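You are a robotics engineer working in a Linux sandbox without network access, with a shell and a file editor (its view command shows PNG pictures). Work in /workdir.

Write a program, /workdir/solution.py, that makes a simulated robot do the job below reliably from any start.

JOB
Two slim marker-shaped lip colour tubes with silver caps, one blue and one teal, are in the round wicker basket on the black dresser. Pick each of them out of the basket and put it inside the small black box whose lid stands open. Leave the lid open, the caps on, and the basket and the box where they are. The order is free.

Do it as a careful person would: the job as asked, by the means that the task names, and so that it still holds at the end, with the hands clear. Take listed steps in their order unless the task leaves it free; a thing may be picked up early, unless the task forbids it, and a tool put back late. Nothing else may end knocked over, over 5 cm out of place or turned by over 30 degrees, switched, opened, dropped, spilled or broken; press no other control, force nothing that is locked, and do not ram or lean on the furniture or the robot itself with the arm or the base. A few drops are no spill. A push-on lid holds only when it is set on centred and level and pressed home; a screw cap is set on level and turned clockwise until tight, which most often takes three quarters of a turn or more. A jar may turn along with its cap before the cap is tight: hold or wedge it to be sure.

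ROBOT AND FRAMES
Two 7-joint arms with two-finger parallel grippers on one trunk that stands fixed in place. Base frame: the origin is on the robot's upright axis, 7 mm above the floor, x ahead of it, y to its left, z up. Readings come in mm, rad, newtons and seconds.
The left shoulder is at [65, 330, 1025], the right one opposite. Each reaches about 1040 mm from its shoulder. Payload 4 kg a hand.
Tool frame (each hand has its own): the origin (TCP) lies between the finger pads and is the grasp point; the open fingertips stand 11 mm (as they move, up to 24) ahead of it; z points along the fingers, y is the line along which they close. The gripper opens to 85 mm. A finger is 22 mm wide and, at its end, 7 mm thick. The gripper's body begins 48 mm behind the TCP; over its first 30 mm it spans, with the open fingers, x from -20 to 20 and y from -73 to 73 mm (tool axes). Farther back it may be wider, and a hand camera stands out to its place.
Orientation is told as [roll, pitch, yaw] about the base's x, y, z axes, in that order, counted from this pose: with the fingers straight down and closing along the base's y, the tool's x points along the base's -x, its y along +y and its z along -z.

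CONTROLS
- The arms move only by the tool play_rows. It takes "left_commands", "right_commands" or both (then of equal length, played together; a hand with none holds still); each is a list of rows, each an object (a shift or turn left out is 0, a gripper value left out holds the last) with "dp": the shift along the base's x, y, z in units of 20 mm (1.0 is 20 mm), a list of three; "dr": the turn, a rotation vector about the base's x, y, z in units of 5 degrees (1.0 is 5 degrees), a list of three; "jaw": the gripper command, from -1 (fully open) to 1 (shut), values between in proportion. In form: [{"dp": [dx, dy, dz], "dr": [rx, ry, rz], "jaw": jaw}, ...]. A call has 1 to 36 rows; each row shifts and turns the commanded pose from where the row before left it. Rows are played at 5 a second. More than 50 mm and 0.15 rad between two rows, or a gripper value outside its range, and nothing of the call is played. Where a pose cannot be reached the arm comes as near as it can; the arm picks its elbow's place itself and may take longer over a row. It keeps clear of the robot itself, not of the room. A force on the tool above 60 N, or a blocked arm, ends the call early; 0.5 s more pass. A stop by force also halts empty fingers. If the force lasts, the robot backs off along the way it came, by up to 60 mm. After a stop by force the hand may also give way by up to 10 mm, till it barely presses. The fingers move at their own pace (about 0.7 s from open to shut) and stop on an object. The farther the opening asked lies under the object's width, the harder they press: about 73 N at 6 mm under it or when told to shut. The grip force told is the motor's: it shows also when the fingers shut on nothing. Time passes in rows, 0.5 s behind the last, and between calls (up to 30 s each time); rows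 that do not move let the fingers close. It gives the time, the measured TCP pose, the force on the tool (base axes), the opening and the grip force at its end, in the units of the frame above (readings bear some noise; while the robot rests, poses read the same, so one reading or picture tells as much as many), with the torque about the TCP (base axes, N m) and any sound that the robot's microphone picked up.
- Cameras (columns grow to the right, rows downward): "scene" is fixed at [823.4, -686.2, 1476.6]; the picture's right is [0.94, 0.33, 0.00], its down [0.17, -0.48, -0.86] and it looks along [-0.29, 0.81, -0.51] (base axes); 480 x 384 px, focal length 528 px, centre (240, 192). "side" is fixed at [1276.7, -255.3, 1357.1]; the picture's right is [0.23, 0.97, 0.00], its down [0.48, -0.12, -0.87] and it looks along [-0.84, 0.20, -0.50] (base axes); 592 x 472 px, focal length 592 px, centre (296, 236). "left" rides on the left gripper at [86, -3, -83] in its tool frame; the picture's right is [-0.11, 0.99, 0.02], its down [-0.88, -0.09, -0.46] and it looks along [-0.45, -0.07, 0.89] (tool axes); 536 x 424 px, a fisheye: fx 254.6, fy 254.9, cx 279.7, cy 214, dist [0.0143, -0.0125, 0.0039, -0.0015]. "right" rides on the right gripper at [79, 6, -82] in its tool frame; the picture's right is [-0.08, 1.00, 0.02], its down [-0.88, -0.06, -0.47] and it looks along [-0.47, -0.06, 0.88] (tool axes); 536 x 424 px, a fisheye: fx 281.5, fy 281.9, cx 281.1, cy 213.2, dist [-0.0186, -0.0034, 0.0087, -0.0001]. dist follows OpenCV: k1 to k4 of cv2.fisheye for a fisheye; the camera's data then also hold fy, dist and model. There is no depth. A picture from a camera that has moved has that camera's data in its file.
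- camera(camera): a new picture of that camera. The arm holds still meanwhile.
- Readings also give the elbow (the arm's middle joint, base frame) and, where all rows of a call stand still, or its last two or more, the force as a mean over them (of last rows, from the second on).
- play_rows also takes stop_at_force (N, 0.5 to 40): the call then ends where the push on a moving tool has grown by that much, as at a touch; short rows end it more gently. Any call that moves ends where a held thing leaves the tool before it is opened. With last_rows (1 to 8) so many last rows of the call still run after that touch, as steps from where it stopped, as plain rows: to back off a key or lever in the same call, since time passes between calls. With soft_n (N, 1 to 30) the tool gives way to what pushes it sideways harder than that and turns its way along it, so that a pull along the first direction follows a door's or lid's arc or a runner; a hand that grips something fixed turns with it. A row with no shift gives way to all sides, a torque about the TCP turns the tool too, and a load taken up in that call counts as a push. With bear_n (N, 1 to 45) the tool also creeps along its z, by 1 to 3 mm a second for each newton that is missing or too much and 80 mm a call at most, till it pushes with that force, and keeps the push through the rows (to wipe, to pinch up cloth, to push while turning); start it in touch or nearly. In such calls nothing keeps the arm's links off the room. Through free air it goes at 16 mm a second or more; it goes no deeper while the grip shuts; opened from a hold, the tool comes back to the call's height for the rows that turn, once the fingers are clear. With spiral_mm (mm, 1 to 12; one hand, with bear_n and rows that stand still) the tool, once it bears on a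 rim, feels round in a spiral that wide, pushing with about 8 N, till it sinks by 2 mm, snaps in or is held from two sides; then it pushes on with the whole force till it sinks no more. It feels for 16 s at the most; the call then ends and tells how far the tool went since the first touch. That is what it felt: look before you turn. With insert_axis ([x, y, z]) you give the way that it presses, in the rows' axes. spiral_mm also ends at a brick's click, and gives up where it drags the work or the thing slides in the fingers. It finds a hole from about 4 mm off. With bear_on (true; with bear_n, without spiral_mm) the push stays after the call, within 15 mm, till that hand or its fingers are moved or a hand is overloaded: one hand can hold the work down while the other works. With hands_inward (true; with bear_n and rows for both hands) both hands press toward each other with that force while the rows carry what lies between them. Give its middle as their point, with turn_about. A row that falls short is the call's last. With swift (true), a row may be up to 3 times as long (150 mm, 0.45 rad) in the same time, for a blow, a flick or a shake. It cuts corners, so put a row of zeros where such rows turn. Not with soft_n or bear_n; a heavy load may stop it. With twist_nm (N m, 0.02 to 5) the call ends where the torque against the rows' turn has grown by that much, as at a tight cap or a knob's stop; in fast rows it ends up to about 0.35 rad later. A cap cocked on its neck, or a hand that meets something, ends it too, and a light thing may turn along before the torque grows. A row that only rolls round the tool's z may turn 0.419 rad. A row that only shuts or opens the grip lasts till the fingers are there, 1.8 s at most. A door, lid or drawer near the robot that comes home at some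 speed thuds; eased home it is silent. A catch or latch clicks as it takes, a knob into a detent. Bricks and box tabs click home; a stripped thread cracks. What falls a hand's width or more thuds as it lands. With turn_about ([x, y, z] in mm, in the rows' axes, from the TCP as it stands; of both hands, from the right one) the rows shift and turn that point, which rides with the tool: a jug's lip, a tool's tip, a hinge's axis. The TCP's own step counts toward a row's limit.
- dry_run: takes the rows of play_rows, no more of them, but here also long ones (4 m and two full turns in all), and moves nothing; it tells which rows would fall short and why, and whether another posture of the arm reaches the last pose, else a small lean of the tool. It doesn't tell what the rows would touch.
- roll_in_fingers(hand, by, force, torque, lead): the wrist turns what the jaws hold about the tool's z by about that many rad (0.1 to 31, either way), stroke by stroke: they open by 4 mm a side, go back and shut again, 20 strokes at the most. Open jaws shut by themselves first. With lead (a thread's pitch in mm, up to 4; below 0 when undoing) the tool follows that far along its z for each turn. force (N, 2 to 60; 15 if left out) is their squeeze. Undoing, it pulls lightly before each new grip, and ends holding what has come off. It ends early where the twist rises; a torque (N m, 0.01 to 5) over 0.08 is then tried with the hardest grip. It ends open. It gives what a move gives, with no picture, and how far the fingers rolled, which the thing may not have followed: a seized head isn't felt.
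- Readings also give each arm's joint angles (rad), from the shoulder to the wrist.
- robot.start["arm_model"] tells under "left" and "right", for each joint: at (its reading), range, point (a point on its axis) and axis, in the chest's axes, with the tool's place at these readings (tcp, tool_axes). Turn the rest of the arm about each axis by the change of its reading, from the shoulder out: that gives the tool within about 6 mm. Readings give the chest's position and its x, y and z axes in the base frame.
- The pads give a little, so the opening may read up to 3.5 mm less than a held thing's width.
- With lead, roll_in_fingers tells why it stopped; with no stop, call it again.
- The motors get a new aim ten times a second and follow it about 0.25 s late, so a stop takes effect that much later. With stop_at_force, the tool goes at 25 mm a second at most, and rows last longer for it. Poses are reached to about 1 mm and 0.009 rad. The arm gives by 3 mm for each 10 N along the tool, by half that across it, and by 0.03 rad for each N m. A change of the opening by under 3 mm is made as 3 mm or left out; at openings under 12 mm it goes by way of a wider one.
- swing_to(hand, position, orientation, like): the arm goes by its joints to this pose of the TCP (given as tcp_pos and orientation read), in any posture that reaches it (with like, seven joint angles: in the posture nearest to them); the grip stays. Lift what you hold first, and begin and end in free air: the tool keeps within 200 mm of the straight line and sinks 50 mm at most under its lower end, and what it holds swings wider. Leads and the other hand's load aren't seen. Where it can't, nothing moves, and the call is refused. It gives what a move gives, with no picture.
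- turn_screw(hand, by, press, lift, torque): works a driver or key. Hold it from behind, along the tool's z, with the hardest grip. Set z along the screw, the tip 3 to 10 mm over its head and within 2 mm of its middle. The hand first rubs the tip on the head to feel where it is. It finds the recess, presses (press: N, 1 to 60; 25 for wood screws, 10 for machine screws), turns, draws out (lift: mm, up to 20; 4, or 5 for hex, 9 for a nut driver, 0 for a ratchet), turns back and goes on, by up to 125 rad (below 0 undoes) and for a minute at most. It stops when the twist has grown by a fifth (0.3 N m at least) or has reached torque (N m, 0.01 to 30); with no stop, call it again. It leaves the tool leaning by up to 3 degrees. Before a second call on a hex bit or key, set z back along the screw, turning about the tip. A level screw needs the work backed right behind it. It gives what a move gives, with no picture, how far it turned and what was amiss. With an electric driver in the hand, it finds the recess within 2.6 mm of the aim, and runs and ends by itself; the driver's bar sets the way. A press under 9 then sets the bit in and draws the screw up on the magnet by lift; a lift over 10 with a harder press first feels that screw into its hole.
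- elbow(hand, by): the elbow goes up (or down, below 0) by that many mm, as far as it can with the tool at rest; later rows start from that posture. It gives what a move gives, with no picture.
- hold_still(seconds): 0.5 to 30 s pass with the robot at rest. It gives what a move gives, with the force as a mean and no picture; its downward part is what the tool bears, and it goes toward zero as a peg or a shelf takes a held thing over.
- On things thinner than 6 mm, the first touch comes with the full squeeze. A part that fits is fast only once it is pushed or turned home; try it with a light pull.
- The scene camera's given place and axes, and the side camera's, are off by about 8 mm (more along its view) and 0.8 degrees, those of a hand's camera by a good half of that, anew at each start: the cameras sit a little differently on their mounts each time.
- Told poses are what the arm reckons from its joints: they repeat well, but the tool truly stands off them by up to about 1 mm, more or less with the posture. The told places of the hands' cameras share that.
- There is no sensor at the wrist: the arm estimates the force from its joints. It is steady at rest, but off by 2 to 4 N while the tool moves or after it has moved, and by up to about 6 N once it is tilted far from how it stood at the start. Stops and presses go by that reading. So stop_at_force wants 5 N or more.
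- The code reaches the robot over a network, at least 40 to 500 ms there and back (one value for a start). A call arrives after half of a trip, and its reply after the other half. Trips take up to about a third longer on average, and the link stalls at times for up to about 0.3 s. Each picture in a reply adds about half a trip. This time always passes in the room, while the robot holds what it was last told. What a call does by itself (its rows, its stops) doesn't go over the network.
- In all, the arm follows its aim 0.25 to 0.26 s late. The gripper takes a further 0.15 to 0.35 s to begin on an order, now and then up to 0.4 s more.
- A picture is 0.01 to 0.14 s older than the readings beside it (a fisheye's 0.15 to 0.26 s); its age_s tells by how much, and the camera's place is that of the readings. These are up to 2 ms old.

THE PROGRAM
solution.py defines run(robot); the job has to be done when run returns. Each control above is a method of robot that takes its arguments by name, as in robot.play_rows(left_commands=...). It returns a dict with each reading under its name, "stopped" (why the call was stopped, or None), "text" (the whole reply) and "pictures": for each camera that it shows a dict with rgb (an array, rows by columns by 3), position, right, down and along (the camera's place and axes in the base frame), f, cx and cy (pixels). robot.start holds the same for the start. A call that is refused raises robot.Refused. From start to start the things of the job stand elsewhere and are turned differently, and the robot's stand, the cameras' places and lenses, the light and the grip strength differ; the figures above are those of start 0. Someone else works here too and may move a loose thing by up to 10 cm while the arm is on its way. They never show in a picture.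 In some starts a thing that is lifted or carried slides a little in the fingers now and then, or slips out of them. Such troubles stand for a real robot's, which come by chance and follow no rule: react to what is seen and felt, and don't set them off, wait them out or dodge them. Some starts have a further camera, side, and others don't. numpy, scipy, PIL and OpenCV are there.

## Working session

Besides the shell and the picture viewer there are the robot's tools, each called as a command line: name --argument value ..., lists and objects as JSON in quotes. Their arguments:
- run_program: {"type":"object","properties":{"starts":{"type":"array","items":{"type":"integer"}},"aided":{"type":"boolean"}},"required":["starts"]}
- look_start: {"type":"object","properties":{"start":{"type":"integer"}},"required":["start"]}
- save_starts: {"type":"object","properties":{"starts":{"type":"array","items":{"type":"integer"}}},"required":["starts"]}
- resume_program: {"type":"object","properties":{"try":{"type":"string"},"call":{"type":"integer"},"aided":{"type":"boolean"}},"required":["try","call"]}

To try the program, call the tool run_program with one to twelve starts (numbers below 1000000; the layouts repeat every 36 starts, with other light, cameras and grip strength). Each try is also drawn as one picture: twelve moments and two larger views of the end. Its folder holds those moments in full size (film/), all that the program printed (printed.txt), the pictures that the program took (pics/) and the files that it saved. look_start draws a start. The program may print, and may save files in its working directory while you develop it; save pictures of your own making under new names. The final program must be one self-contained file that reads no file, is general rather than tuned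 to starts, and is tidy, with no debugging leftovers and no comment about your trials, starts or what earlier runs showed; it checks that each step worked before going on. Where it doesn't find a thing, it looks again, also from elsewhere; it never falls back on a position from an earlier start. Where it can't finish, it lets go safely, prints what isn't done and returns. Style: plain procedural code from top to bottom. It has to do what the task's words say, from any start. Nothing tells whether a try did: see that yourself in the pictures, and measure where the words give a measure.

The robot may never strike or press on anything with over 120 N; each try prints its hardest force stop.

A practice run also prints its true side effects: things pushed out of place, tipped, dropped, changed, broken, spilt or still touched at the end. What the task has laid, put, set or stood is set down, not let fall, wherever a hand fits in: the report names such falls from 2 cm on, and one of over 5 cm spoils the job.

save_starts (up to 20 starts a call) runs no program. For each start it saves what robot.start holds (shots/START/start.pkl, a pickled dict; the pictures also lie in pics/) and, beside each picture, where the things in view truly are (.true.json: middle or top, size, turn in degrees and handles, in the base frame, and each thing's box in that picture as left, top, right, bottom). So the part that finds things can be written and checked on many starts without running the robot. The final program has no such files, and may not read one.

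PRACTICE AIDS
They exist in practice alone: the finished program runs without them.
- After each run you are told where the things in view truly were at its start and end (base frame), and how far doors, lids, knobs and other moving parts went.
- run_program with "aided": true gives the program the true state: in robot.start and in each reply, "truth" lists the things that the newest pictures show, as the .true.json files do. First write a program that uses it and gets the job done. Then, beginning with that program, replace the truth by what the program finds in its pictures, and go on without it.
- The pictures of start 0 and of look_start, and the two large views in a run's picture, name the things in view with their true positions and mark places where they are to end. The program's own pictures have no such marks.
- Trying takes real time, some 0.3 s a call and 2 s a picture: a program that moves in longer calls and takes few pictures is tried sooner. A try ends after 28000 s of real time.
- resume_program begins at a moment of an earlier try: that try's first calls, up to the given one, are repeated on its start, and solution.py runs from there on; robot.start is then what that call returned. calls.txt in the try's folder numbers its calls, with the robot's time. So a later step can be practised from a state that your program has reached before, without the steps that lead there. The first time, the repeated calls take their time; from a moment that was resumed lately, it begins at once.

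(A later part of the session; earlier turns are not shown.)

run_program --starts '[1008,1009,1010,1011,1012,1013,1014,1031,1033,1034,1036,1041]'

```text
start 1008: the program ran to its end; ended at 347 s after 174 calls; force stops 0; side effects: none; picture: runs/014_start1008/film.png
truly, at the start (base frame, mm): lip gloss middle [640.0, 149.0, 904.0], turned -40.0 degrees; bangle box top [820.0, 15.0, 867.0], turned -121.0 degrees; lip gloss middle [678.0, 117.0, 904.0], turned -40.0 degrees; pedestal fan head middle [495.0, 369.0, 1170.0], turned to 0.2 degrees (shut 0.0, open -22.0); pedestal fan blades middle [495.0, 375.0, 1171.0], turned to -0.0 degrees (shut 0.0, open 360.0); pedestal fan swing knob middle [495.0, 530.0, 1277.0], slid to -0.0 (shut 0.0, open 12.0); pedestal fan neck middle [482.0, 504.0, 1053.0], turned to 0.0 degrees (shut 0.0, open -75.0); lip gloss cap middle [640.0, 149.0, 949.0], turned -40.0 degrees
truly, at the end (base frame, mm): lip gloss middle [821.0, -16.0, 903.0], turned -39.0 degrees; bangle box top [820.0, 15.0, 867.0], turned -121.0 degrees; lip gloss middle [832.0, 35.0, 903.0], turned -15.0 degrees; lip gloss cap middle [821.0, -16.0, 948.0], turned -39.0 degrees; bangle box lid middle [882.0, -22.0, 956.0], turned to 106.4 degrees (shut 0.0, open 110.0); lip gloss cap middle [832.0, 35.0, 948.0], turned -15.0 degrees; bangle box middle [820.0, 15.0, 891.0], turned -121.0 degrees; talc bottle cap middle [986.0, -4.0, 984.0], turned -47.0 degrees; face wash tube middle [946.0, 58.0, 956.0], turned -5.0 degrees; talc bottle middle [986.0, -4.0, 924.0], turned -47.0 degrees; hair serum bottle cap middle [940.0, 160.0, 1035.0], turned -61.0 degrees; wicker basket middle [660.0, 129.0, 911.0], turned -40.0 degrees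; face wash tube cap middle [946.0, 58.0, 873.0], turned -5.0 degrees; hair serum bottle middle [940.0, 160.0, 950.0], turned -61.0 degrees; make-up pouch middle [826.0, 208.0, 938.0]; body lotion bottle cap middle [1033.0, 87.0, 977.0], turned -44.0 degrees
truly, parts that move: pedestal fan head turns from 0 (shut) to -22 (open) degrees: 0.2 at the start, 0.2 to 0.2 on the way, 0.2 at the end; pedestal fan blades turns from 0 (shut) to 360 (open) degrees: -0 at the start, -0 to -0 on the way, -0 at the end; pedestal fan swing knob slides from 0 (shut) to 12 (open) mm: -0 at the start, -0 to -0 on the way, -0 at the end; pedestal fan neck turns from 0 (shut) to -75 (open) degrees: 0 at the start, 0 to 0 on the way, 0 at the end; bangle box lid turns from 0 (shut) to 110 (open) degrees: 106.3 at the start, 106.3 to 106.4 on the way, 106.4 at the end; body mist pump slides from 0 (shut) to 5 (open) mm: -0 at the start, -0 to -0 on the way, -0 at the end; pedestal fan speed switch slides from 0 (shut) to 60 (open) mm: 0 at the start, 0 to 0 on the way, 0 at the end; dresser top left drawer slides from 0 (shut) to 340 (open) mm: 0 at the start, 0 to 0 on the way, 0 at the end
Moving the blue tube failed: stopped in row 6 (right hand): the held thing left the tool; the commanded pose is now the measured one
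Done: both tubes are inside the box.

start 1009: the program ran to its end; ended at 336 s after 167 calls; force stops 0; side effects: none; picture: runs/014_start1009/film.png
truly, at the start (base frame, mm): lip gloss middle [649.0, 220.0, 905.0], turned -40.0 degrees; bangle box top [846.0, 31.0, 868.0], turned -117.0 degrees; lip gloss middle [688.0, 188.0, 905.0], turned -40.0 degrees; pedestal fan head middle [507.0, 426.0, 1171.0], turned to 0.2 degrees (shut 0.0, open -22.0); pedestal fan blades middle [507.0, 432.0, 1172.0], turned to -0.0 degrees (shut 0.0, open 360.0); lip gloss cap middle [649.0, 220.0, 949.0], turned -40.0 degrees; lip gloss cap middle [688.0, 188.0, 949.0], turned -40.0 degrees; wicker basket middle [669.0, 204.0, 912.0], turned -40.0 degrees; pedestal fan neck middle [491.0, 561.0, 1053.0], turned to 0.0 degrees (shut 0.0, open -75.0); pedestal fan speed switch middle [469.0, 527.0, 884.0], slid to 0.0 (shut 0.0, open 60.0)
truly, at the end (base frame, mm): lip gloss middle [858.0, 51.0, 904.0], turned -46.0 degrees; bangle box top [846.0, 31.0, 868.0], turned -117.0 degrees; lip gloss middle [819.0, 15.0, 904.0], turned 39.0 degrees; lip gloss cap middle [819.0, 15.0, 948.0], turned 39.0 degrees; bangle box lid middle [906.0, 0.0, 960.0], turned to 98.7 degrees (shut 0.0, open 110.0); lip gloss cap middle [858.0, 51.0, 948.0], turned -46.0 degrees; bangle box middle [846.0, 31.0, 891.0], turned -117.0 degrees; talc bottle cap middle [1009.0, 68.0, 985.0], turned -45.0 degrees; talc bottle middle [1009.0, 68.0, 925.0], turned -45.0 degrees; face wash tube middle [968.0, 162.0, 957.0], turned -26.0 degrees; make-up pouch middle [847.0, 206.0, 939.0]; cold cream jar lid middle [1047.0, -52.0, 917.0], turned -33.0 degrees; cold cream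 jar middle [1047.0, -52.0, 892.0], turned -33.0 degrees; hair serum bottle cap middle [990.0, 231.0, 1036.0], turned -41.0 degrees; perfume bottle cap middle [1102.0, 58.0, 984.0], turned -38.0 degrees; face wash tube cap middle [968.0, 162.0, 874.0], turned -26.0 degrees
truly, parts that move: pedestal fan head turns from 0 (shut) to -22 (open) degrees: 0.2 at the start, 0.2 to 0.2 on the way, 0.2 at the end; pedestal fan blades turns from 0 (shut) to 360 (open) degrees: -0 at the start, -0 to -0 on the way, -0 at the end; pedestal fan neck turns from 0 (shut) to -75 (open) degrees: 0 at the start, 0 to 0 on the way, 0 at the end; pedestal fan speed switch slides from 0 (shut) to 60 (open) mm: 0 at the start, 0 to 0 on the way, 0 at the end; bangle box lid turns from 0 (shut) to 110 (open) degrees: 98.6 at the start, 98.6 to 98.7 on the way, 98.7 at the end; body mist pump slides from 0 (shut) to 5 (open) mm: -0 at the start, -0 to -0 on the way, -0 at the end
Moving the teal tube failed: stopped in row 7 (right hand): the held thing left the tool; the commanded pose is now the measured one
Done: both tubes are inside the box.

start 1010: the program ran to its end; ended at 431 s after 232 calls; force stops 0; side effects: none; picture: runs/014_start1010/film.png
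truly, at the start (base frame, mm): lip gloss middle [515.0, -395.0, 920.0], turned -101.0 degrees; bangle box top [517.0, -615.0, 883.0], turned 179.0 degrees; lip gloss middle [506.0, -444.0, 920.0], turned -101.0 degrees; lip gloss cap middle [506.0, -444.0, 964.0], turned -101.0 degrees; lip gloss cap middle [515.0, -395.0, 964.0], turned -101.0 degrees; wicker basket middle [510.0, -420.0, 926.0], turned -101.0 degrees; pedestal fan head middle [583.0, -145.0, 1185.0], turned to 0.2 degrees (shut 0.0, open -22.0); pedestal fan blades middle [588.0, -142.0, 1187.0], turned to -0.0 degrees (shut 0.0, open 360.0); bangle box lid middle [516.0, -682.0, 975.0], turned to 98.2 degrees (shut 0.0, open 110.0); bangle box middle [517.0, -615.0, 906.0], turned 179.0 degrees; make-up pouch middle [679.0, -532.0, 954.0]; face wash tube middle [633.0, -647.0, 971.0], turned -113.0 degrees; hair serum bottle cap middle [704.0, -657.0, 1050.0], turned -98.0 degrees
truly, at the end (base frame, mm): lip gloss middle [517.0, -594.0, 919.0], turned -93.0 degrees; bangle box top [518.0, -615.0, 883.0], turned 178.0 degrees; lip gloss middle [485.0, -616.0, 919.0], turned -143.0 degrees; lip gloss cap middle [485.0, -616.0, 963.0], turned -143.0 degrees; lip gloss cap middle [517.0, -594.0, 963.0], turned -93.0 degrees; bangle box lid middle [516.0, -683.0, 975.0], turned to 98.8 degrees (shut 0.0, open 110.0); bangle box middle [518.0, -615.0, 906.0], turned 178.0 degrees; talc bottle cap middle [597.0, -762.0, 1000.0], turned -99.0 degrees; face wash tube middle [633.0, -647.0, 971.0], turned -113.0 degrees; talc bottle middle [597.0, -762.0, 940.0], turned -99.0 degrees; hair serum bottle cap middle [704.0, -657.0, 1050.0], turned -98.0 degrees; wicker basket middle [510.0, -420.0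, 926.0], turned -101.0 degrees; face wash tube cap middle [633.0, -647.0, 889.0], turned -113.0 degrees; make-up pouch middle [679.0, -532.0, 954.0]; hair serum bottle middle [704.0, -657.0, 965.0], turned -98.0 degrees; body lotion bottle cap middle [697.0, -742.0, 992.0], turned -95.0 degrees
truly, parts that move: pedestal fan head turns from 0 (shut) to -22 (open) degrees: 0.2 at the start, 0.2 to 0.2 on the way, 0.2 at the end; pedestal fan blades turns from 0 (shut) to 360 (open) degrees: -0 at the start, -0 to -0 on the way, -0 at the end; bangle box lid turns from 0 (shut) to 110 (open) degrees: 98.2 at the start, 98.2 to 98.8 on the way, 98.8 at the end; body mist pump slides from 0 (shut) to 5 (open) mm: -0 at the start, -0 to -0 on the way, -0 at the end; pedestal fan speed switch slides from 0 (shut) to 60 (open) mm: 0 at the start, 0 to 0 on the way, 0 at the end; pedestal fan neck turns from 0 (shut) to -75 (open) degrees: 0 at the start, 0 to 0 on the way, 0 at the end
Moving the blue tube failed: the blue tube could not be lowered into the box
Done: both tubes are inside the box.

start 1011: the program ran to its end; ended at 648 s after 291 calls; force stops 0; side effects: none; picture: runs/014_start1011/film.png
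truly, at the start (base frame, mm): lip gloss middle [703.0, 166.0, 902.0], turned -39.0 degrees; bangle box top [905.0, -70.0, 865.0], turned 58.0 degrees; lip gloss middle [742.0, 135.0, 902.0], turned -39.0 degrees; pedestal fan head middle [562.0, 385.0, 1168.0], turned to 0.2 degrees (shut 0.0, open -22.0); pedestal fan blades middle [562.0, 391.0, 1170.0], turned to -0.0 degrees (shut 0.0, open 360.0); pedestal fan neck middle [556.0, 521.0, 1051.0], turned to 0.0 degrees (shut 0.0, open -75.0)
truly, at the end (base frame, mm): lip gloss middle [939.0, -57.0, 901.0], turned -35.0 degrees; bangle box top [903.0, -70.0, 865.0], turned 57.0 degrees; lip gloss middle [892.0, -91.0, 901.0], turned -56.0 degrees; lip gloss cap middle [892.0, -91.0, 946.0], turned -56.0 degrees; bangle box lid middle [846.0, -33.0, 957.0], turned to 100.0 degrees (shut 0.0, open 110.0); lip gloss cap middle [939.0, -57.0, 946.0], turned -35.0 degrees; bangle box middle [903.0, -70.0, 889.0], turned 57.0 degrees; talc bottle cap middle [1035.0, -10.0, 982.0], turned -50.0 degrees; cold cream jar lid middle [1065.0, -132.0, 914.0], turned -38.0 degrees; talc bottle middle [1035.0, -10.0, 923.0], turned -50.0 degrees; cold cream jar middle [1065.0, -132.0, 889.0], turned -38.0 degrees; face wash tube middle [1011.0, 81.0, 954.0], turned -36.0 degrees; lashes box middle [1058.0, -235.0, 891.0], turned -25.0 degrees; make-up pouch middle [922.0, 115.0, 937.0]; perfume bottle cap middle [1128.0, -27.0, 981.0], turned -42.0 degrees; perfume bottle cap middle [1157.0, -75.0, 977.0], turned -41.0 degrees
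truly, parts that move: pedestal fan head turns from 0 (shut) to -22 (open) degrees: 0.2 at the start, 0.2 to 0.2 on the way, 0.2 at the end; pedestal fan blades turns from 0 (shut) to 360 (open) degrees: -0 at the start, -0 to -0 on the way, -0 at the end; pedestal fan neck turns from 0 (shut) to -75 (open) degrees: 0 at the start, 0 to 0 on the way, 0 at the end; bangle box lid turns from 0 (shut) to 110 (open) degrees: 99.8 at the start, 99.8 to 100 on the way, 100 at the end; body mist pump slides from 0 (shut) to 5 (open) mm: -0 at the start, -0 to -0 on the way, -0 at the end; pedestal fan speed switch slides from 0 (shut) to 60 (open) mm: 0 at the start, 0 to 0 on the way, 0 at the end; dresser top left drawer slides from 0 (shut) to 340 (open) mm: 0 at the start, 0 to 0 on the way, 0 at the end
Moving the teal tube failed: the tube slipped out of the fingers
Moving the teal tube failed: stopped in row 5 (right hand): the held thing left the tool; the commanded pose is now the measured one
Moving the teal tube failed: stopped in row 5 (right hand): the held thing left the tool; the commanded pose is now the measured one
Moving the teal tube failed: the arm fell short of its aim
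Done: both tubes are inside the box.

start 1012: the program ran to its end; ended at 242 s after 131 calls; force stops 0; side effects: none; picture: runs/014_start1012/film.png
truly, at the start (base frame, mm): lip gloss middle [518.0, -375.0, 902.0], turned -80.0 degrees; bangle box top [527.0, -602.0, 865.0], turned -39.0 degrees; lip gloss middle [527.0, -424.0, 902.0], turned -80.0 degrees; lip gloss cap middle [527.0, -424.0, 946.0], turned -80.0 degrees; lip gloss cap middle [518.0, -375.0, 946.0], turned -80.0 degrees; bangle box lid middle [572.0, -545.0, 954.0], turned to 107.3 degrees (shut 0.0, open 110.0); wicker basket middle [523.0, -400.0, 909.0], turned -80.0 degrees; bangle box middle [527.0, -602.0, 888.0], turned -39.0 degrees; face wash tube middle [668.0, -595.0, 954.0], turned -95.0 degrees; talc bottle cap middle [638.0, -706.0, 982.0], turned -94.0 degrees; hair serum bottle cap middle [742.0, -578.0, 1033.0], turned -111.0 degrees; talc bottle middle [638.0, -706.0, 922.0], turned -94.0 degrees; make-up pouch middle [720.0, -461.0, 936.0]; face wash tube cap middle [668.0, -595.0, 871.0], turned -95.0 degrees; hair serum bottle middle [742.0, -578.0, 947.0], turned -111.0 degrees; body mist pump middle [813.0, -505.0, 1169.0], slid to -0.0 (shut 0.0, open 5.0)
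truly, at the end (base frame, mm): lip gloss middle [545.0, -616.0, 901.0], turned -88.0 degrees; bangle box top [527.0, -602.0, 865.0], turned -39.0 degrees; lip gloss middle [506.0, -586.0, 901.0], turned -75.0 degrees; lip gloss cap middle [506.0, -586.0, 945.0], turned -75.0 degrees; lip gloss cap middle [545.0, -616.0, 945.0], turned -88.0 degrees; bangle box lid middle [573.0, -545.0, 953.0], turned to 107.4 degrees (shut 0.0, open 110.0); bangle box middle [527.0, -602.0, 888.0], turned -39.0 degrees; talc bottle cap middle [638.0, -706.0, 982.0], turned -94.0 degrees; face wash tube middle [668.0, -595.0, 954.0], turned -95.0 degrees; talc bottle middle [638.0, -706.0, 922.0], turned -94.0 degrees; wicker basket middle [523.0, -400.0, 909.0], turned -80.0 degrees; cold cream jar lid middle [573.0, -813.0, 914.0], turned -82.0 degrees; hair serum bottle cap middle [742.0, -578.0, 1033.0], turned -111.0 degrees; face wash tube cap middle [668.0, -595.0, 871.0], turned -95.0 degrees; cold cream jar middle [573.0, -813.0, 889.0], turned -82.0 degrees; body lotion bottle cap middle [737.0, -679.0, 974.0], turned -91.0 degrees
truly, parts that move: bangle box lid turns from 0 (shut) to 110 (open) degrees: 107.3 at the start, 107.3 to 107.4 on the way, 107.4 at the end; body mist pump slides from 0 (shut) to 5 (open) mm: -0 at the start, -0 to -0 on the way, -0 at the end; pedestal fan head turns from 0 (shut) to -22 (open) degrees: 0.2 at the start, 0.2 to 0.2 on the way, 0.2 at the end; pedestal fan blades turns from 0 (shut) to 360 (open) degrees: -0 at the start, -0 to -0 on the way, -0 at the end
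Done: both tubes are inside the box.

start 1013: the program ran to its end; ended at 239 s after 132 calls; force stops 0; side effects: none; picture: runs/014_start1013/film.png
truly, at the start (base frame, mm): lip gloss middle [635.0, 145.0, 909.0], turned -46.0 degrees; bangle box top [832.0, -8.0, 872.0], turned 52.0 degrees; lip gloss middle [670.0, 109.0, 909.0], turned -46.0 degrees; pedestal fan head middle [497.0, 351.0, 1175.0], turned to 0.2 degrees (shut 0.0, open -22.0); pedestal fan blades middle [497.0, 357.0, 1177.0], turned to -0.0 degrees (shut 0.0, open 360.0); pedestal fan swing knob middle [501.0, 512.0, 1282.0], slid to -0.0 (shut 0.0, open 12.0); pedestal fan neck middle [487.0, 486.0, 1058.0], turned to 0.0 degrees (shut 0.0, open -75.0); lip gloss cap middle [635.0, 145.0, 954.0], turned -46.0 degrees; lip gloss cap middle [670.0, 109.0, 954.0], turned -46.0 degrees
truly, at the end (base frame, mm): lip gloss middle [858.0, 1.0, 908.0], turned -30.0 degrees; bangle box top [832.0, -8.0, 872.0], turned 52.0 degrees; lip gloss middle [829.0, -38.0, 908.0], turned -12.0 degrees; lip gloss cap middle [829.0, -38.0, 953.0], turned -12.0 degrees; bangle box lid middle [776.0, 34.0, 963.0], turned to 102.7 degrees (shut 0.0, open 110.0); lip gloss cap middle [858.0, 1.0, 953.0], turned -30.0 degrees; bangle box middle [832.0, -8.0, 896.0], turned 52.0 degrees; talc bottle cap middle [980.0, -33.0, 989.0], turned -48.0 degrees; face wash tube middle [939.0, 29.0, 961.0], turned -12.0 degrees; hair serum bottle cap middle [966.0, 102.0, 1040.0], turned -52.0 degrees; talc bottle middle [980.0, -33.0, 930.0], turned -48.0 degrees; face wash tube cap middle [939.0, 29.0, 879.0], turned -12.0 degrees; hair serum bottle middle [966.0, 102.0, 955.0],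 turned -52.0 degrees; body lotion bottle cap middle [1029.0, 57.0, 982.0], turned -45.0 degrees; cold cream jar lid middle [1012.0, -154.0, 921.0], turned -36.0 degrees; perfume bottle cap middle [1073.0, -48.0, 988.0], turned -41.0 degrees
truly, parts that move: pedestal fan head turns from 0 (shut) to -22 (open) degrees: 0.2 at the start, 0.2 to 0.2 on the way, 0.2 at the end; pedestal fan blades turns from 0 (shut) to 360 (open) degrees: -0 at the start, -0 to -0 on the way, -0 at the end; pedestal fan swing knob slides from 0 (shut) to 12 (open) mm: -0 at the start, -0 to -0 on the way, -0 at the end; pedestal fan neck turns from 0 (shut) to -75 (open) degrees: 0 at the start, 0 to 0 on the way, 0 at the end; bangle box lid turns from 0 (shut) to 110 (open) degrees: 102.6 at the start, 102.6 to 102.7 on the way, 102.7 at the end; body mist pump slides from 0 (shut) to 5 (open) mm: -0 at the start, -0 to -0 on the way, -0 at the end; pedestal fan speed switch slides from 0 (shut) to 60 (open) mm: 0 at the start, 0 to 0 on the way, 0 at the end
Done: both tubes are inside the box.

start 1014: the program ran to its end; ended at 232 s after 128 calls; force stops 0; side effects: none; picture: runs/014_start1014/film.png
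truly, at the start (base frame, mm): lip gloss middle [682.0, 67.0, 902.0], turned -33.0 degrees; bangle box top [820.0, -60.0, 865.0], turned -137.0 degrees; lip gloss middle [724.0, 39.0, 902.0], turned -33.0 degrees; pedestal fan head middle [575.0, 330.0, 1168.0], turned to 0.2 degrees (shut 0.0, open -22.0); pedestal fan blades middle [575.0, 336.0, 1170.0], turned to -0.0 degrees (shut 0.0, open 360.0); pedestal fan swing knob middle [598.0, 489.0, 1275.0], slid to -0.0 (shut 0.0, open 12.0); pedestal fan neck middle [582.0, 466.0, 1051.0], turned to 0.0 degrees (shut 0.0, open -75.0); lip gloss cap middle [682.0, 67.0, 947.0], turned -33.0 degrees; lip gloss cap middle [724.0, 39.0, 947.0], turned -33.0 degrees
truly, at the end (base frame, mm): lip gloss middle [837.0, -44.0, 901.0], turned -37.0 degrees; bangle box top [820.0, -60.0, 865.0], turned -137.0 degrees; lip gloss middle [802.0, -78.0, 901.0], turned -25.0 degrees; lip gloss cap middle [802.0, -78.0, 946.0], turned -25.0 degrees; bangle box lid middle [867.0, -110.0, 957.0], turned to 101.2 degrees (shut 0.0, open 110.0); lip gloss cap middle [837.0, -44.0, 946.0], turned -37.0 degrees; bangle box middle [820.0, -60.0, 889.0], turned -137.0 degrees; face wash tube middle [962.0, -41.0, 954.0], turned -5.0 degrees; talc bottle cap middle [1005.0, -111.0, 982.0], turned -56.0 degrees; wicker basket middle [703.0, 53.0, 909.0], turned -33.0 degrees; talc bottle middle [1005.0, -111.0, 923.0], turned -56.0 degrees; face wash tube cap middle [962.0, -41.0, 872.0], turned -5.0 degrees; hair serum bottle cap middle [1016.0, 52.0, 1033.0], turned -69.0 degrees; make-up pouch middle [891.0, 138.0, 937.0]; body lotion bottle cap middle [1065.0, -29.0, 975.0], turned -52.0 degrees; cold cream jar lid middle [1022.0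, -236.0, 914.0], turned -44.0 degrees
truly, parts that move: pedestal fan head turns from 0 (shut) to -22 (open) degrees: 0.2 at the start, 0.2 to 0.2 on the way, 0.2 at the end; pedestal fan blades turns from 0 (shut) to 360 (open) degrees: -0 at the start, -0 to -0 on the way, -0 at the end; pedestal fan swing knob slides from 0 (shut) to 12 (open) mm: -0 at the start, -0 to -0 on the way, -0 at the end; pedestal fan neck turns from 0 (shut) to -75 (open) degrees: 0 at the start, 0 to 0 on the way, 0 at the end; bangle box lid turns from 0 (shut) to 110 (open) degrees: 101.1 at the start, 101.1 to 101.2 on the way, 101.2 at the end; body mist pump slides from 0 (shut) to 5 (open) mm: -0 at the start, -0 to -0 on the way, -0 at the end
Done: both tubes are inside the box.

start 1031: the program ran to its end; ended at 270 s after 136 calls; force stops 0; side effects: none; picture: runs/014_start1031/film.png
truly, at the start (base frame, mm): lip gloss middle [734.0, 99.0, 919.0], turned -53.0 degrees; bangle box top [905.0, -83.0, 882.0], turned 65.0 degrees; lip gloss middle [764.0, 59.0, 919.0], turned -53.0 degrees; pedestal fan head middle [581.0, 353.0, 1185.0], turned to 0.2 degrees (shut 0.0, open -22.0); pedestal fan blades middle [582.0, 359.0, 1187.0], turned to -0.0 degrees (shut 0.0, open 360.0); pedestal fan neck middle [580.0, 489.0, 1068.0], turned to 0.0 degrees (shut 0.0, open -75.0); lip gloss cap middle [734.0, 99.0, 964.0], turned -53.0 degrees
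truly, at the end (base frame, mm): lip gloss middle [924.0, -94.0, 918.0], turned -43.0 degrees; bangle box top [905.0, -83.0, 882.0], turned 65.0 degrees; lip gloss middle [893.0, -112.0, 918.0], turned -13.0 degrees; lip gloss cap middle [893.0, -112.0, 963.0], turned -13.0 degrees; bangle box lid middle [843.0, -54.0, 974.0], turned to 101.5 degrees (shut 0.0, open 110.0); lip gloss cap middle [924.0, -94.0, 963.0], turned -43.0 degrees; bangle box middle [905.0, -83.0, 906.0], turned 65.0 degrees; talc bottle cap middle [1039.0, -60.0, 999.0], turned -52.0 degrees; face wash tube middle [971.0, -4.0, 971.0], turned -64.0 degrees; talc bottle middle [1039.0, -60.0, 940.0], turned -52.0 degrees; cold cream jar lid middle [1063.0, -183.0, 931.0], turned -40.0 degrees; face wash tube cap middle [971.0, -4.0, 889.0], turned -64.0 degrees; cold cream jar middle [1063.0, -183.0, 906.0], turned -40.0 degrees; perfume bottle cap middle [1131.0, -81.0, 998.0], turned -44.0 degrees; hair serum bottle cap middle [1036.0, 91.0, 1050.0], turned -51.0 degrees; body lotion bottle cap middle [1094.0, 27.0, 992.0], turned -49.0 degrees
truly, parts that move: pedestal fan head turns from 0 (shut) to -22 (open) degrees: 0.2 at the start, 0.2 to 0.2 on the way, 0.2 at the end; pedestal fan blades turns from 0 (shut) to 360 (open) degrees: -0 at the start, -0 to -0 on the way, -0 at the end; pedestal fan neck turns from 0 (shut) to -75 (open) degrees: 0 at the start, 0 to 0 on the way, 0 at the end; bangle box lid turns from 0 (shut) to 110 (open) degrees: 101.4 at the start, 101.4 to 101.5 on the way, 101.5 at the end; body mist pump slides from 0 (shut) to 5 (open) mm: -0 at the start, -0 to -0 on the way, -0 at the end
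Done: both tubes are inside the box.

start 1033: the program ran to its end; ended at 505 s after 273 calls; force stops 0; side effects: none; picture: runs/014_start1033/film.png
truly, at the start (base frame, mm): lip gloss middle [676.0, 171.0, 911.0], turned -52.0 degrees; bangle box top [870.0, -98.0, 874.0], turned 130.0 degrees; lip gloss middle [707.0, 132.0, 911.0], turned -52.0 degrees; pedestal fan head middle [539.0, 398.0, 1177.0], turned to 0.2 degrees (shut 0.0, open -22.0); pedestal fan blades middle [539.0, 404.0, 1178.0], turned to -0.0 degrees (shut 0.0, open 360.0); lip gloss cap middle [676.0, 171.0, 956.0], turned -52.0 degrees; pedestal fan neck middle [541.0, 534.0, 1060.0], turned to 0.0 degrees (shut 0.0, open -75.0); lip gloss cap middle [707.0, 132.0, 956.0], turned -52.0 degrees; wicker basket middle [691.0, 151.0, 918.0], turned -52.0 degrees; pedestal fan speed switch middle [514.0, 503.0, 890.0], slid to 0.0 (shut 0.0, open 60.0); bangle box lid middle [813.0, -147.0, 961.0], turned to 110.0 degrees (shut 0.0, open 110.0)
truly, at the end (base frame, mm): lip gloss middle [885.0, -118.0, 910.0], turned -60.0 degrees; bangle box top [870.0, -98.0, 874.0], turned 130.0 degrees; lip gloss middle [868.0, -75.0, 910.0], turned -38.0 degrees; bangle box lid middle [813.0, -147.0, 961.0], turned to 110.0 degrees (shut 0.0, open 110.0); lip gloss cap middle [885.0, -118.0, 955.0], turned -60.0 degrees; lip gloss cap middle [868.0, -75.0, 955.0], turned -38.0 degrees; bangle box middle [870.0, -98.0, 898.0], turned 130.0 degrees; talc bottle cap middle [985.0, -27.0, 991.0], turned -53.0 degrees; cold cream jar lid middle [1006.0, -151.0, 923.0], turned -41.0 degrees; talc bottle middle [985.0, -27.0, 931.0], turned -53.0 degrees; cold cream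 jar middle [1006.0, -151.0, 898.0], turned -41.0 degrees; lashes box middle [993.0, -253.0, 900.0], turned -28.0 degrees; perfume bottle cap middle [1076.0, -50.0, 990.0], turned -46.0 degrees; face wash tube middle [966.0, 65.0, 963.0], turned -39.0 degrees; perfume bottle cap middle [1103.0, -100.0, 986.0], turned -44.0 degrees; hair spray can cap middle [1115.0, -192.0, 1015.0], turned -47.0 degrees
truly, parts that move: pedestal fan head turns from 0 (shut) to -22 (open) degrees: 0.2 at the start, 0.2 to 0.2 on the way, 0.2 at the end; pedestal fan blades turns from 0 (shut) to 360 (open) degrees: -0 at the start, -0 to -0 on the way, -0 at the end; pedestal fan neck turns from 0 (shut) to -75 (open) degrees: 0 at the start, 0 to 0 on the way, 0 at the end; pedestal fan speed switch slides from 0 (shut) to 60 (open) mm: 0 at the start, 0 to 0 on the way, 0 at the end; bangle box lid turns from 0 (shut) to 110 (open) degrees: 110 at the start, 110 to 110 on the way, 110 at the end; body mist pump slides from 0 (shut) to 5 (open) mm: -0 at the start, -0 to -0 on the way, -0 at the end
Moving the teal tube failed: stopped in row 5 (right hand): the held thing left the tool; the commanded pose is now the measured one
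Moving the teal tube failed: stopped in row 5 (right hand): the held thing left the tool; the commanded pose is now the measured one
Moving the teal tube failed: the tube slipped out of the fingers
Moving the teal tube failed: stopped in row 5 (right hand): the held thing left the tool; the commanded pose is now the measured one
Done: both tubes are inside the box.

start 1034: the program ran to its end; ended at 255 s after 132 calls; force stops 0; side effects: none; picture: runs/014_start1034/film.png
truly, at the start (base frame, mm): lip gloss middle [704.0, 92.0, 921.0], turned -64.0 degrees; bangle box top [894.0, -151.0, 884.0], turned 158.0 degrees; lip gloss middle [726.0, 48.0, 921.0], turned -64.0 degrees; pedestal fan head middle [593.0, 334.0, 1187.0], turned to 0.2 degrees (shut 0.0, open -22.0); pedestal fan blades middle [594.0, 340.0, 1188.0], turned to -0.0 degrees (shut 0.0, open 360.0); lip gloss cap middle [726.0, 48.0, 965.0], turned -64.0 degrees; lip gloss cap middle [704.0, 92.0, 965.0], turned -64.0 degrees; wicker basket middle [715.0, 70.0, 928.0], turned -64.0 degrees; pedestal fan neck middle [602.0, 470.0, 1069.0], turned to 0.0 degrees (shut 0.0, open -75.0); pedestal fan swing knob middle [619.0, 493.0, 1293.0], slid to -0.0 (shut 0.0, open 12.0)
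truly, at the end (base frame, mm): lip gloss middle [877.0, -129.0, 920.0], turned -147.0 degrees; bangle box top [894.0, -151.0, 884.0], turned 158.0 degrees; lip gloss middle [921.0, -147.0, 920.0], turned -129.0 degrees; bangle box lid middle [867.0, -219.0, 973.0], turned to 107.0 degrees (shut 0.0, open 110.0); lip gloss cap middle [877.0, -129.0, 964.0], turned -147.0 degrees; lip gloss cap middle [921.0, -147.0, 964.0], turned -129.0 degrees; bangle box middle [894.0, -151.0, 907.0], turned 158.0 degrees; talc bottle cap middle [1017.0, -114.0, 1001.0], turned -56.0 degrees; cold cream jar lid middle [1032.0, -238.0, 933.0], turned -44.0 degrees; talc bottle middle [1017.0, -114.0, 941.0], turned -56.0 degrees; cold cream jar middle [1032.0, -238.0, 908.0], turned -44.0 degrees; face wash tube middle [1003.0, -20.0, 973.0], turned -42.0 degrees; perfume bottle cap middle [1107.0, -142.0, 1000.0], turned -49.0 degrees; lashes box middle [1013.0, -339.0, 910.0], turned -31.0 degrees; perfume bottle cap middle [1130.0, -192.0, 995.0], turned -47.0 degrees; body lotion bottle cap middle [1078.0, -32.0, 993.0], turned -53.0 degrees
truly, parts that move: pedestal fan head turns from 0 (shut) to -22 (open) degrees: 0.2 at the start, 0.2 to 0.2 on the way, 0.2 at the end; pedestal fan blades turns from 0 (shut) to 360 (open) degrees: -0 at the start, -0 to -0 on the way, -0 at the end; pedestal fan neck turns from 0 (shut) to -75 (open) degrees: 0 at the start, 0 to 0 on the way, 0 at the end; pedestal fan swing knob slides from 0 (shut) to 12 (open) mm: -0 at the start, -0 to -0 on the way, -0 at the end; bangle box lid turns from 0 (shut) to 110 (open) degrees: 106.9 at the start, 106.9 to 107 on the way, 107 at the end; body mist pump slides from 0 (shut) to 5 (open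) mm: -0 at the start, -0 to -0 on the way, -0 at the end; pedestal fan speed switch slides from 0 (shut) to 60 (open) mm: 0 at the start, 0 to 0 on the way, 0 at the end
Done: both tubes are inside the box.

start 1036: the program ran to its end; ended at 258 s after 131 calls; force stops 0; side effects: none; picture: runs/014_start1036/film.png
truly, at the start (base frame, mm): lip gloss middle [619.0, 135.0, 904.0], turned -38.0 degrees; bangle box top [817.0, -51.0, 867.0], turned 100.0 degrees; lip gloss middle [658.0, 105.0, 904.0], turned -38.0 degrees; pedestal fan head middle [514.0, 367.0, 1170.0], turned to 0.2 degrees (shut 0.0, open -22.0); pedestal fan blades middle [514.0, 373.0, 1172.0], turned to -0.0 degrees (shut 0.0, open 360.0); pedestal fan swing knob middle [531.0, 527.0, 1277.0], slid to -0.0 (shut 0.0, open 12.0); lip gloss cap middle [619.0, 135.0, 949.0], turned -38.0 degrees; pedestal fan neck middle [515.0, 503.0, 1053.0], turned to 0.0 degrees (shut 0.0, open -75.0); lip gloss cap middle [658.0, 105.0, 949.0], turned -38.0 degrees
truly, at the end (base frame, mm): lip gloss middle [811.0, -30.0, 903.0], turned -23.0 degrees; bangle box top [817.0, -51.0, 867.0], turned 100.0 degrees; lip gloss middle [836.0, -73.0, 903.0], turned -47.0 degrees; bangle box lid middle [751.0, -63.0, 960.0], turned to 98.0 degrees (shut 0.0, open 110.0); lip gloss cap middle [836.0, -73.0, 948.0], turned -47.0 degrees; lip gloss cap middle [811.0, -30.0, 948.0], turned -23.0 degrees; bangle box middle [817.0, -51.0, 891.0], turned 100.0 degrees; talc bottle cap middle [963.0, -56.0, 984.0], turned -53.0 degrees; face wash tube middle [922.0, 20.0, 956.0], turned 1.0 degrees; hair serum bottle cap middle [912.0, 84.0, 1035.0], turned -16.0 degrees; talc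 bottle middle [963.0, -56.0, 925.0], turned -53.0 degrees; hair serum bottle middle [912.0, 84.0, 950.0], turned -16.0 degrees; cold cream jar lid middle [985.0, -179.0, 916.0], turned -41.0 degrees; face wash tube cap middle [922.0, 20.0, 874.0], turned 1.0 degrees; make-up pouch middle [803.0, 132.0, 938.0]; cold cream jar middle [985.0, -179.0, 891.0], turned -41.0 degrees
truly, parts that move: pedestal fan head turns from 0 (shut) to -22 (open) degrees: 0.2 at the start, 0.2 to 0.2 on the way, 0.2 at the end; pedestal fan blades turns from 0 (shut) to 360 (open) degrees: -0 at the start, -0 to -0 on the way, -0 at the end; pedestal fan swing knob slides from 0 (shut) to 12 (open) mm: -0 at the start, -0 to -0 on the way, -0 at the end; pedestal fan neck turns from 0 (shut) to -75 (open) degrees: 0 at the start, 0 to 0 on the way, 0 at the end; bangle box lid turns from 0 (shut) to 110 (open) degrees: 97.9 at the start, 97.9 to 98 on the way, 98 at the end; body mist pump slides from 0 (shut) to 5 (open) mm: -0 at the start, -0 to -0 on the way, -0 at the end; pedestal fan speed switch slides from 0 (shut) to 60 (open) mm: 0 at the start, 0 to 0 on the way, 0 at the end
Done: both tubes are inside the box.

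start 1041: the program ran to its end; ended at 505 s after 245 calls; force stops 0; side effects: none; picture: runs/014_start1041/film.png
truly, at the start (base frame, mm): lip gloss middle [667.0, 26.0, 908.0], turned -41.0 degrees; bangle box top [863.0, -113.0, 871.0], turned 114.0 degrees; lip gloss middle [705.0, -7.0, 908.0], turned -41.0 degrees; pedestal fan head middle [576.0, 275.0, 1174.0], turned to 0.2 degrees (shut 0.0, open -22.0); pedestal fan blades middle [577.0, 280.0, 1176.0], turned to -0.0 degrees (shut 0.0, open 360.0); lip gloss cap middle [667.0, 26.0, 953.0], turned -41.0 degrees; pedestal fan neck middle [590.0, 410.0, 1057.0], turned to 0.0 degrees (shut 0.0, open -75.0); lip gloss cap middle [705.0, -7.0, 953.0], turned -41.0 degrees; wicker basket middle [686.0, 10.0, 915.0], turned -41.0 degrees
truly, at the end (base frame, mm): lip gloss middle [854.0, -85.0, 907.0], turned -21.0 degrees; bangle box top [863.0, -113.0, 871.0], turned 114.0 degrees; lip gloss middle [848.0, -102.0, 880.0], turned -112.0 degrees; bangle box lid middle [795.0, -144.0, 958.0], turned to 110.0 degrees (shut 0.0, open 110.0); lip gloss cap middle [854.0, -85.0, 952.0], turned -21.0 degrees; talc bottle cap middle [984.0, -187.0, 988.0], turned -58.0 degrees; bangle box middle [863.0, -113.0, 895.0], turned 114.0 degrees; face wash tube middle [965.0, -94.0, 960.0], turned -30.0 degrees; lip gloss cap middle [889.0, -119.0, 881.0], turned -112.0 degrees; talc bottle middle [984.0, -187.0, 929.0], turned -58.0 degrees; hair serum bottle cap middle [1018.0, -50.0, 1039.0], turned -34.0 degrees; make-up pouch middle [894.0, 14.0, 942.0]; body lotion bottle cap middle [1049.0, -108.0, 981.0], turned -55.0 degrees; face wash tube cap middle [965.0, -94.0, 878.0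], turned -30.0 degrees; hair serum bottle middle [1018.0, -50.0, 954.0], turned -34.0 degrees; perfume bottle cap middle [1073.0, -218.0, 987.0], turned -51.0 degrees
truly, parts that move: pedestal fan head turns from 0 (shut) to -22 (open) degrees: 0.2 at the start, 0.2 to 0.2 on the way, 0.2 at the end; pedestal fan blades turns from 0 (shut) to 360 (open) degrees: -0 at the start, -0 to -0 on the way, -0 at the end; pedestal fan neck turns from 0 (shut) to -75 (open) degrees: 0 at the start, 0 to 0 on the way, 0 at the end; bangle box lid turns from 0 (shut) to 110 (open) degrees: 110 at the start, 110 to 110 on the way, 110 at the end; body mist pump slides from 0 (shut) to 5 (open) mm: -0 at the start, -0 to -0 on the way, -0 at the end; pedestal fan speed switch slides from 0 (shut) to 60 (open) mm: 0 at the start, 0 to 0 on the way, 0 at the end; dresser top left drawer slides from 0 (shut) to 340 (open) mm: 0 at the start, 0 to 0 on the way, 0 at the end
Moving the blue tube failed: stopped in row 5 (right hand): the held thing left the tool; the commanded pose is now the measured one
Moving the teal tube failed: the tube slipped out of the fingers
Moving the teal tube failed: stopped in row 6 (right hand): the held thing left the tool; the commanded pose is now the measured one
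Done: both tubes are inside the box.
```

```bash
cd /workdir && md5sum solution.py solution_v2.txt && ls && ls runs | tail -30
```

```text
a083dd6e483d7b4aee38b9f3218b5576  solution.py
a083dd6e483d7b4aee38b9f3218b5576  solution_v2.txt
boxscores.pkl
cal005.pkl
cases.pkl
clear.py
clear2.py
collect.py
dev.py
devsrc.py
drop.py
ed.py
exp1.py
hooks.py
kin.py
lg.sh
make.py
mont.py
pics
plan_with_turn.txt
rep.py
runs
sheet.py
shots
solution.py
solution_v2.txt
src
src_v1
src_v2
start0
summ.py
t1.py
t10.py
t11.py
t12.py
t13.py
t14.py
t15.py
t16.py
t17.py
t18.py
t19.py
t2.py
t20.py
t21.py
t22.py
t23.py
t24.py
t25.py
t26.py
t27.py
t28.py
t29.py
t3.py
t30.py
t31.py
t4.py
t5.py
t6.py
t7.py
t8.py
t9.py
vis.py
010_start123
010_start124
010_start125
010_start126
010_start127
010_start128
011_start109
011_start111
011_start131
011_start133
011_start141
012_start130
012_start134
012_start136
012_start139
012_start169
012_start177
013_start134
014_start1008
014_start1009
014_start1010
014_start1011
014_start1012
014_start1013
014_start1014
014_start1031
014_start1033
014_start1034
014_start1036
014_start1041
```

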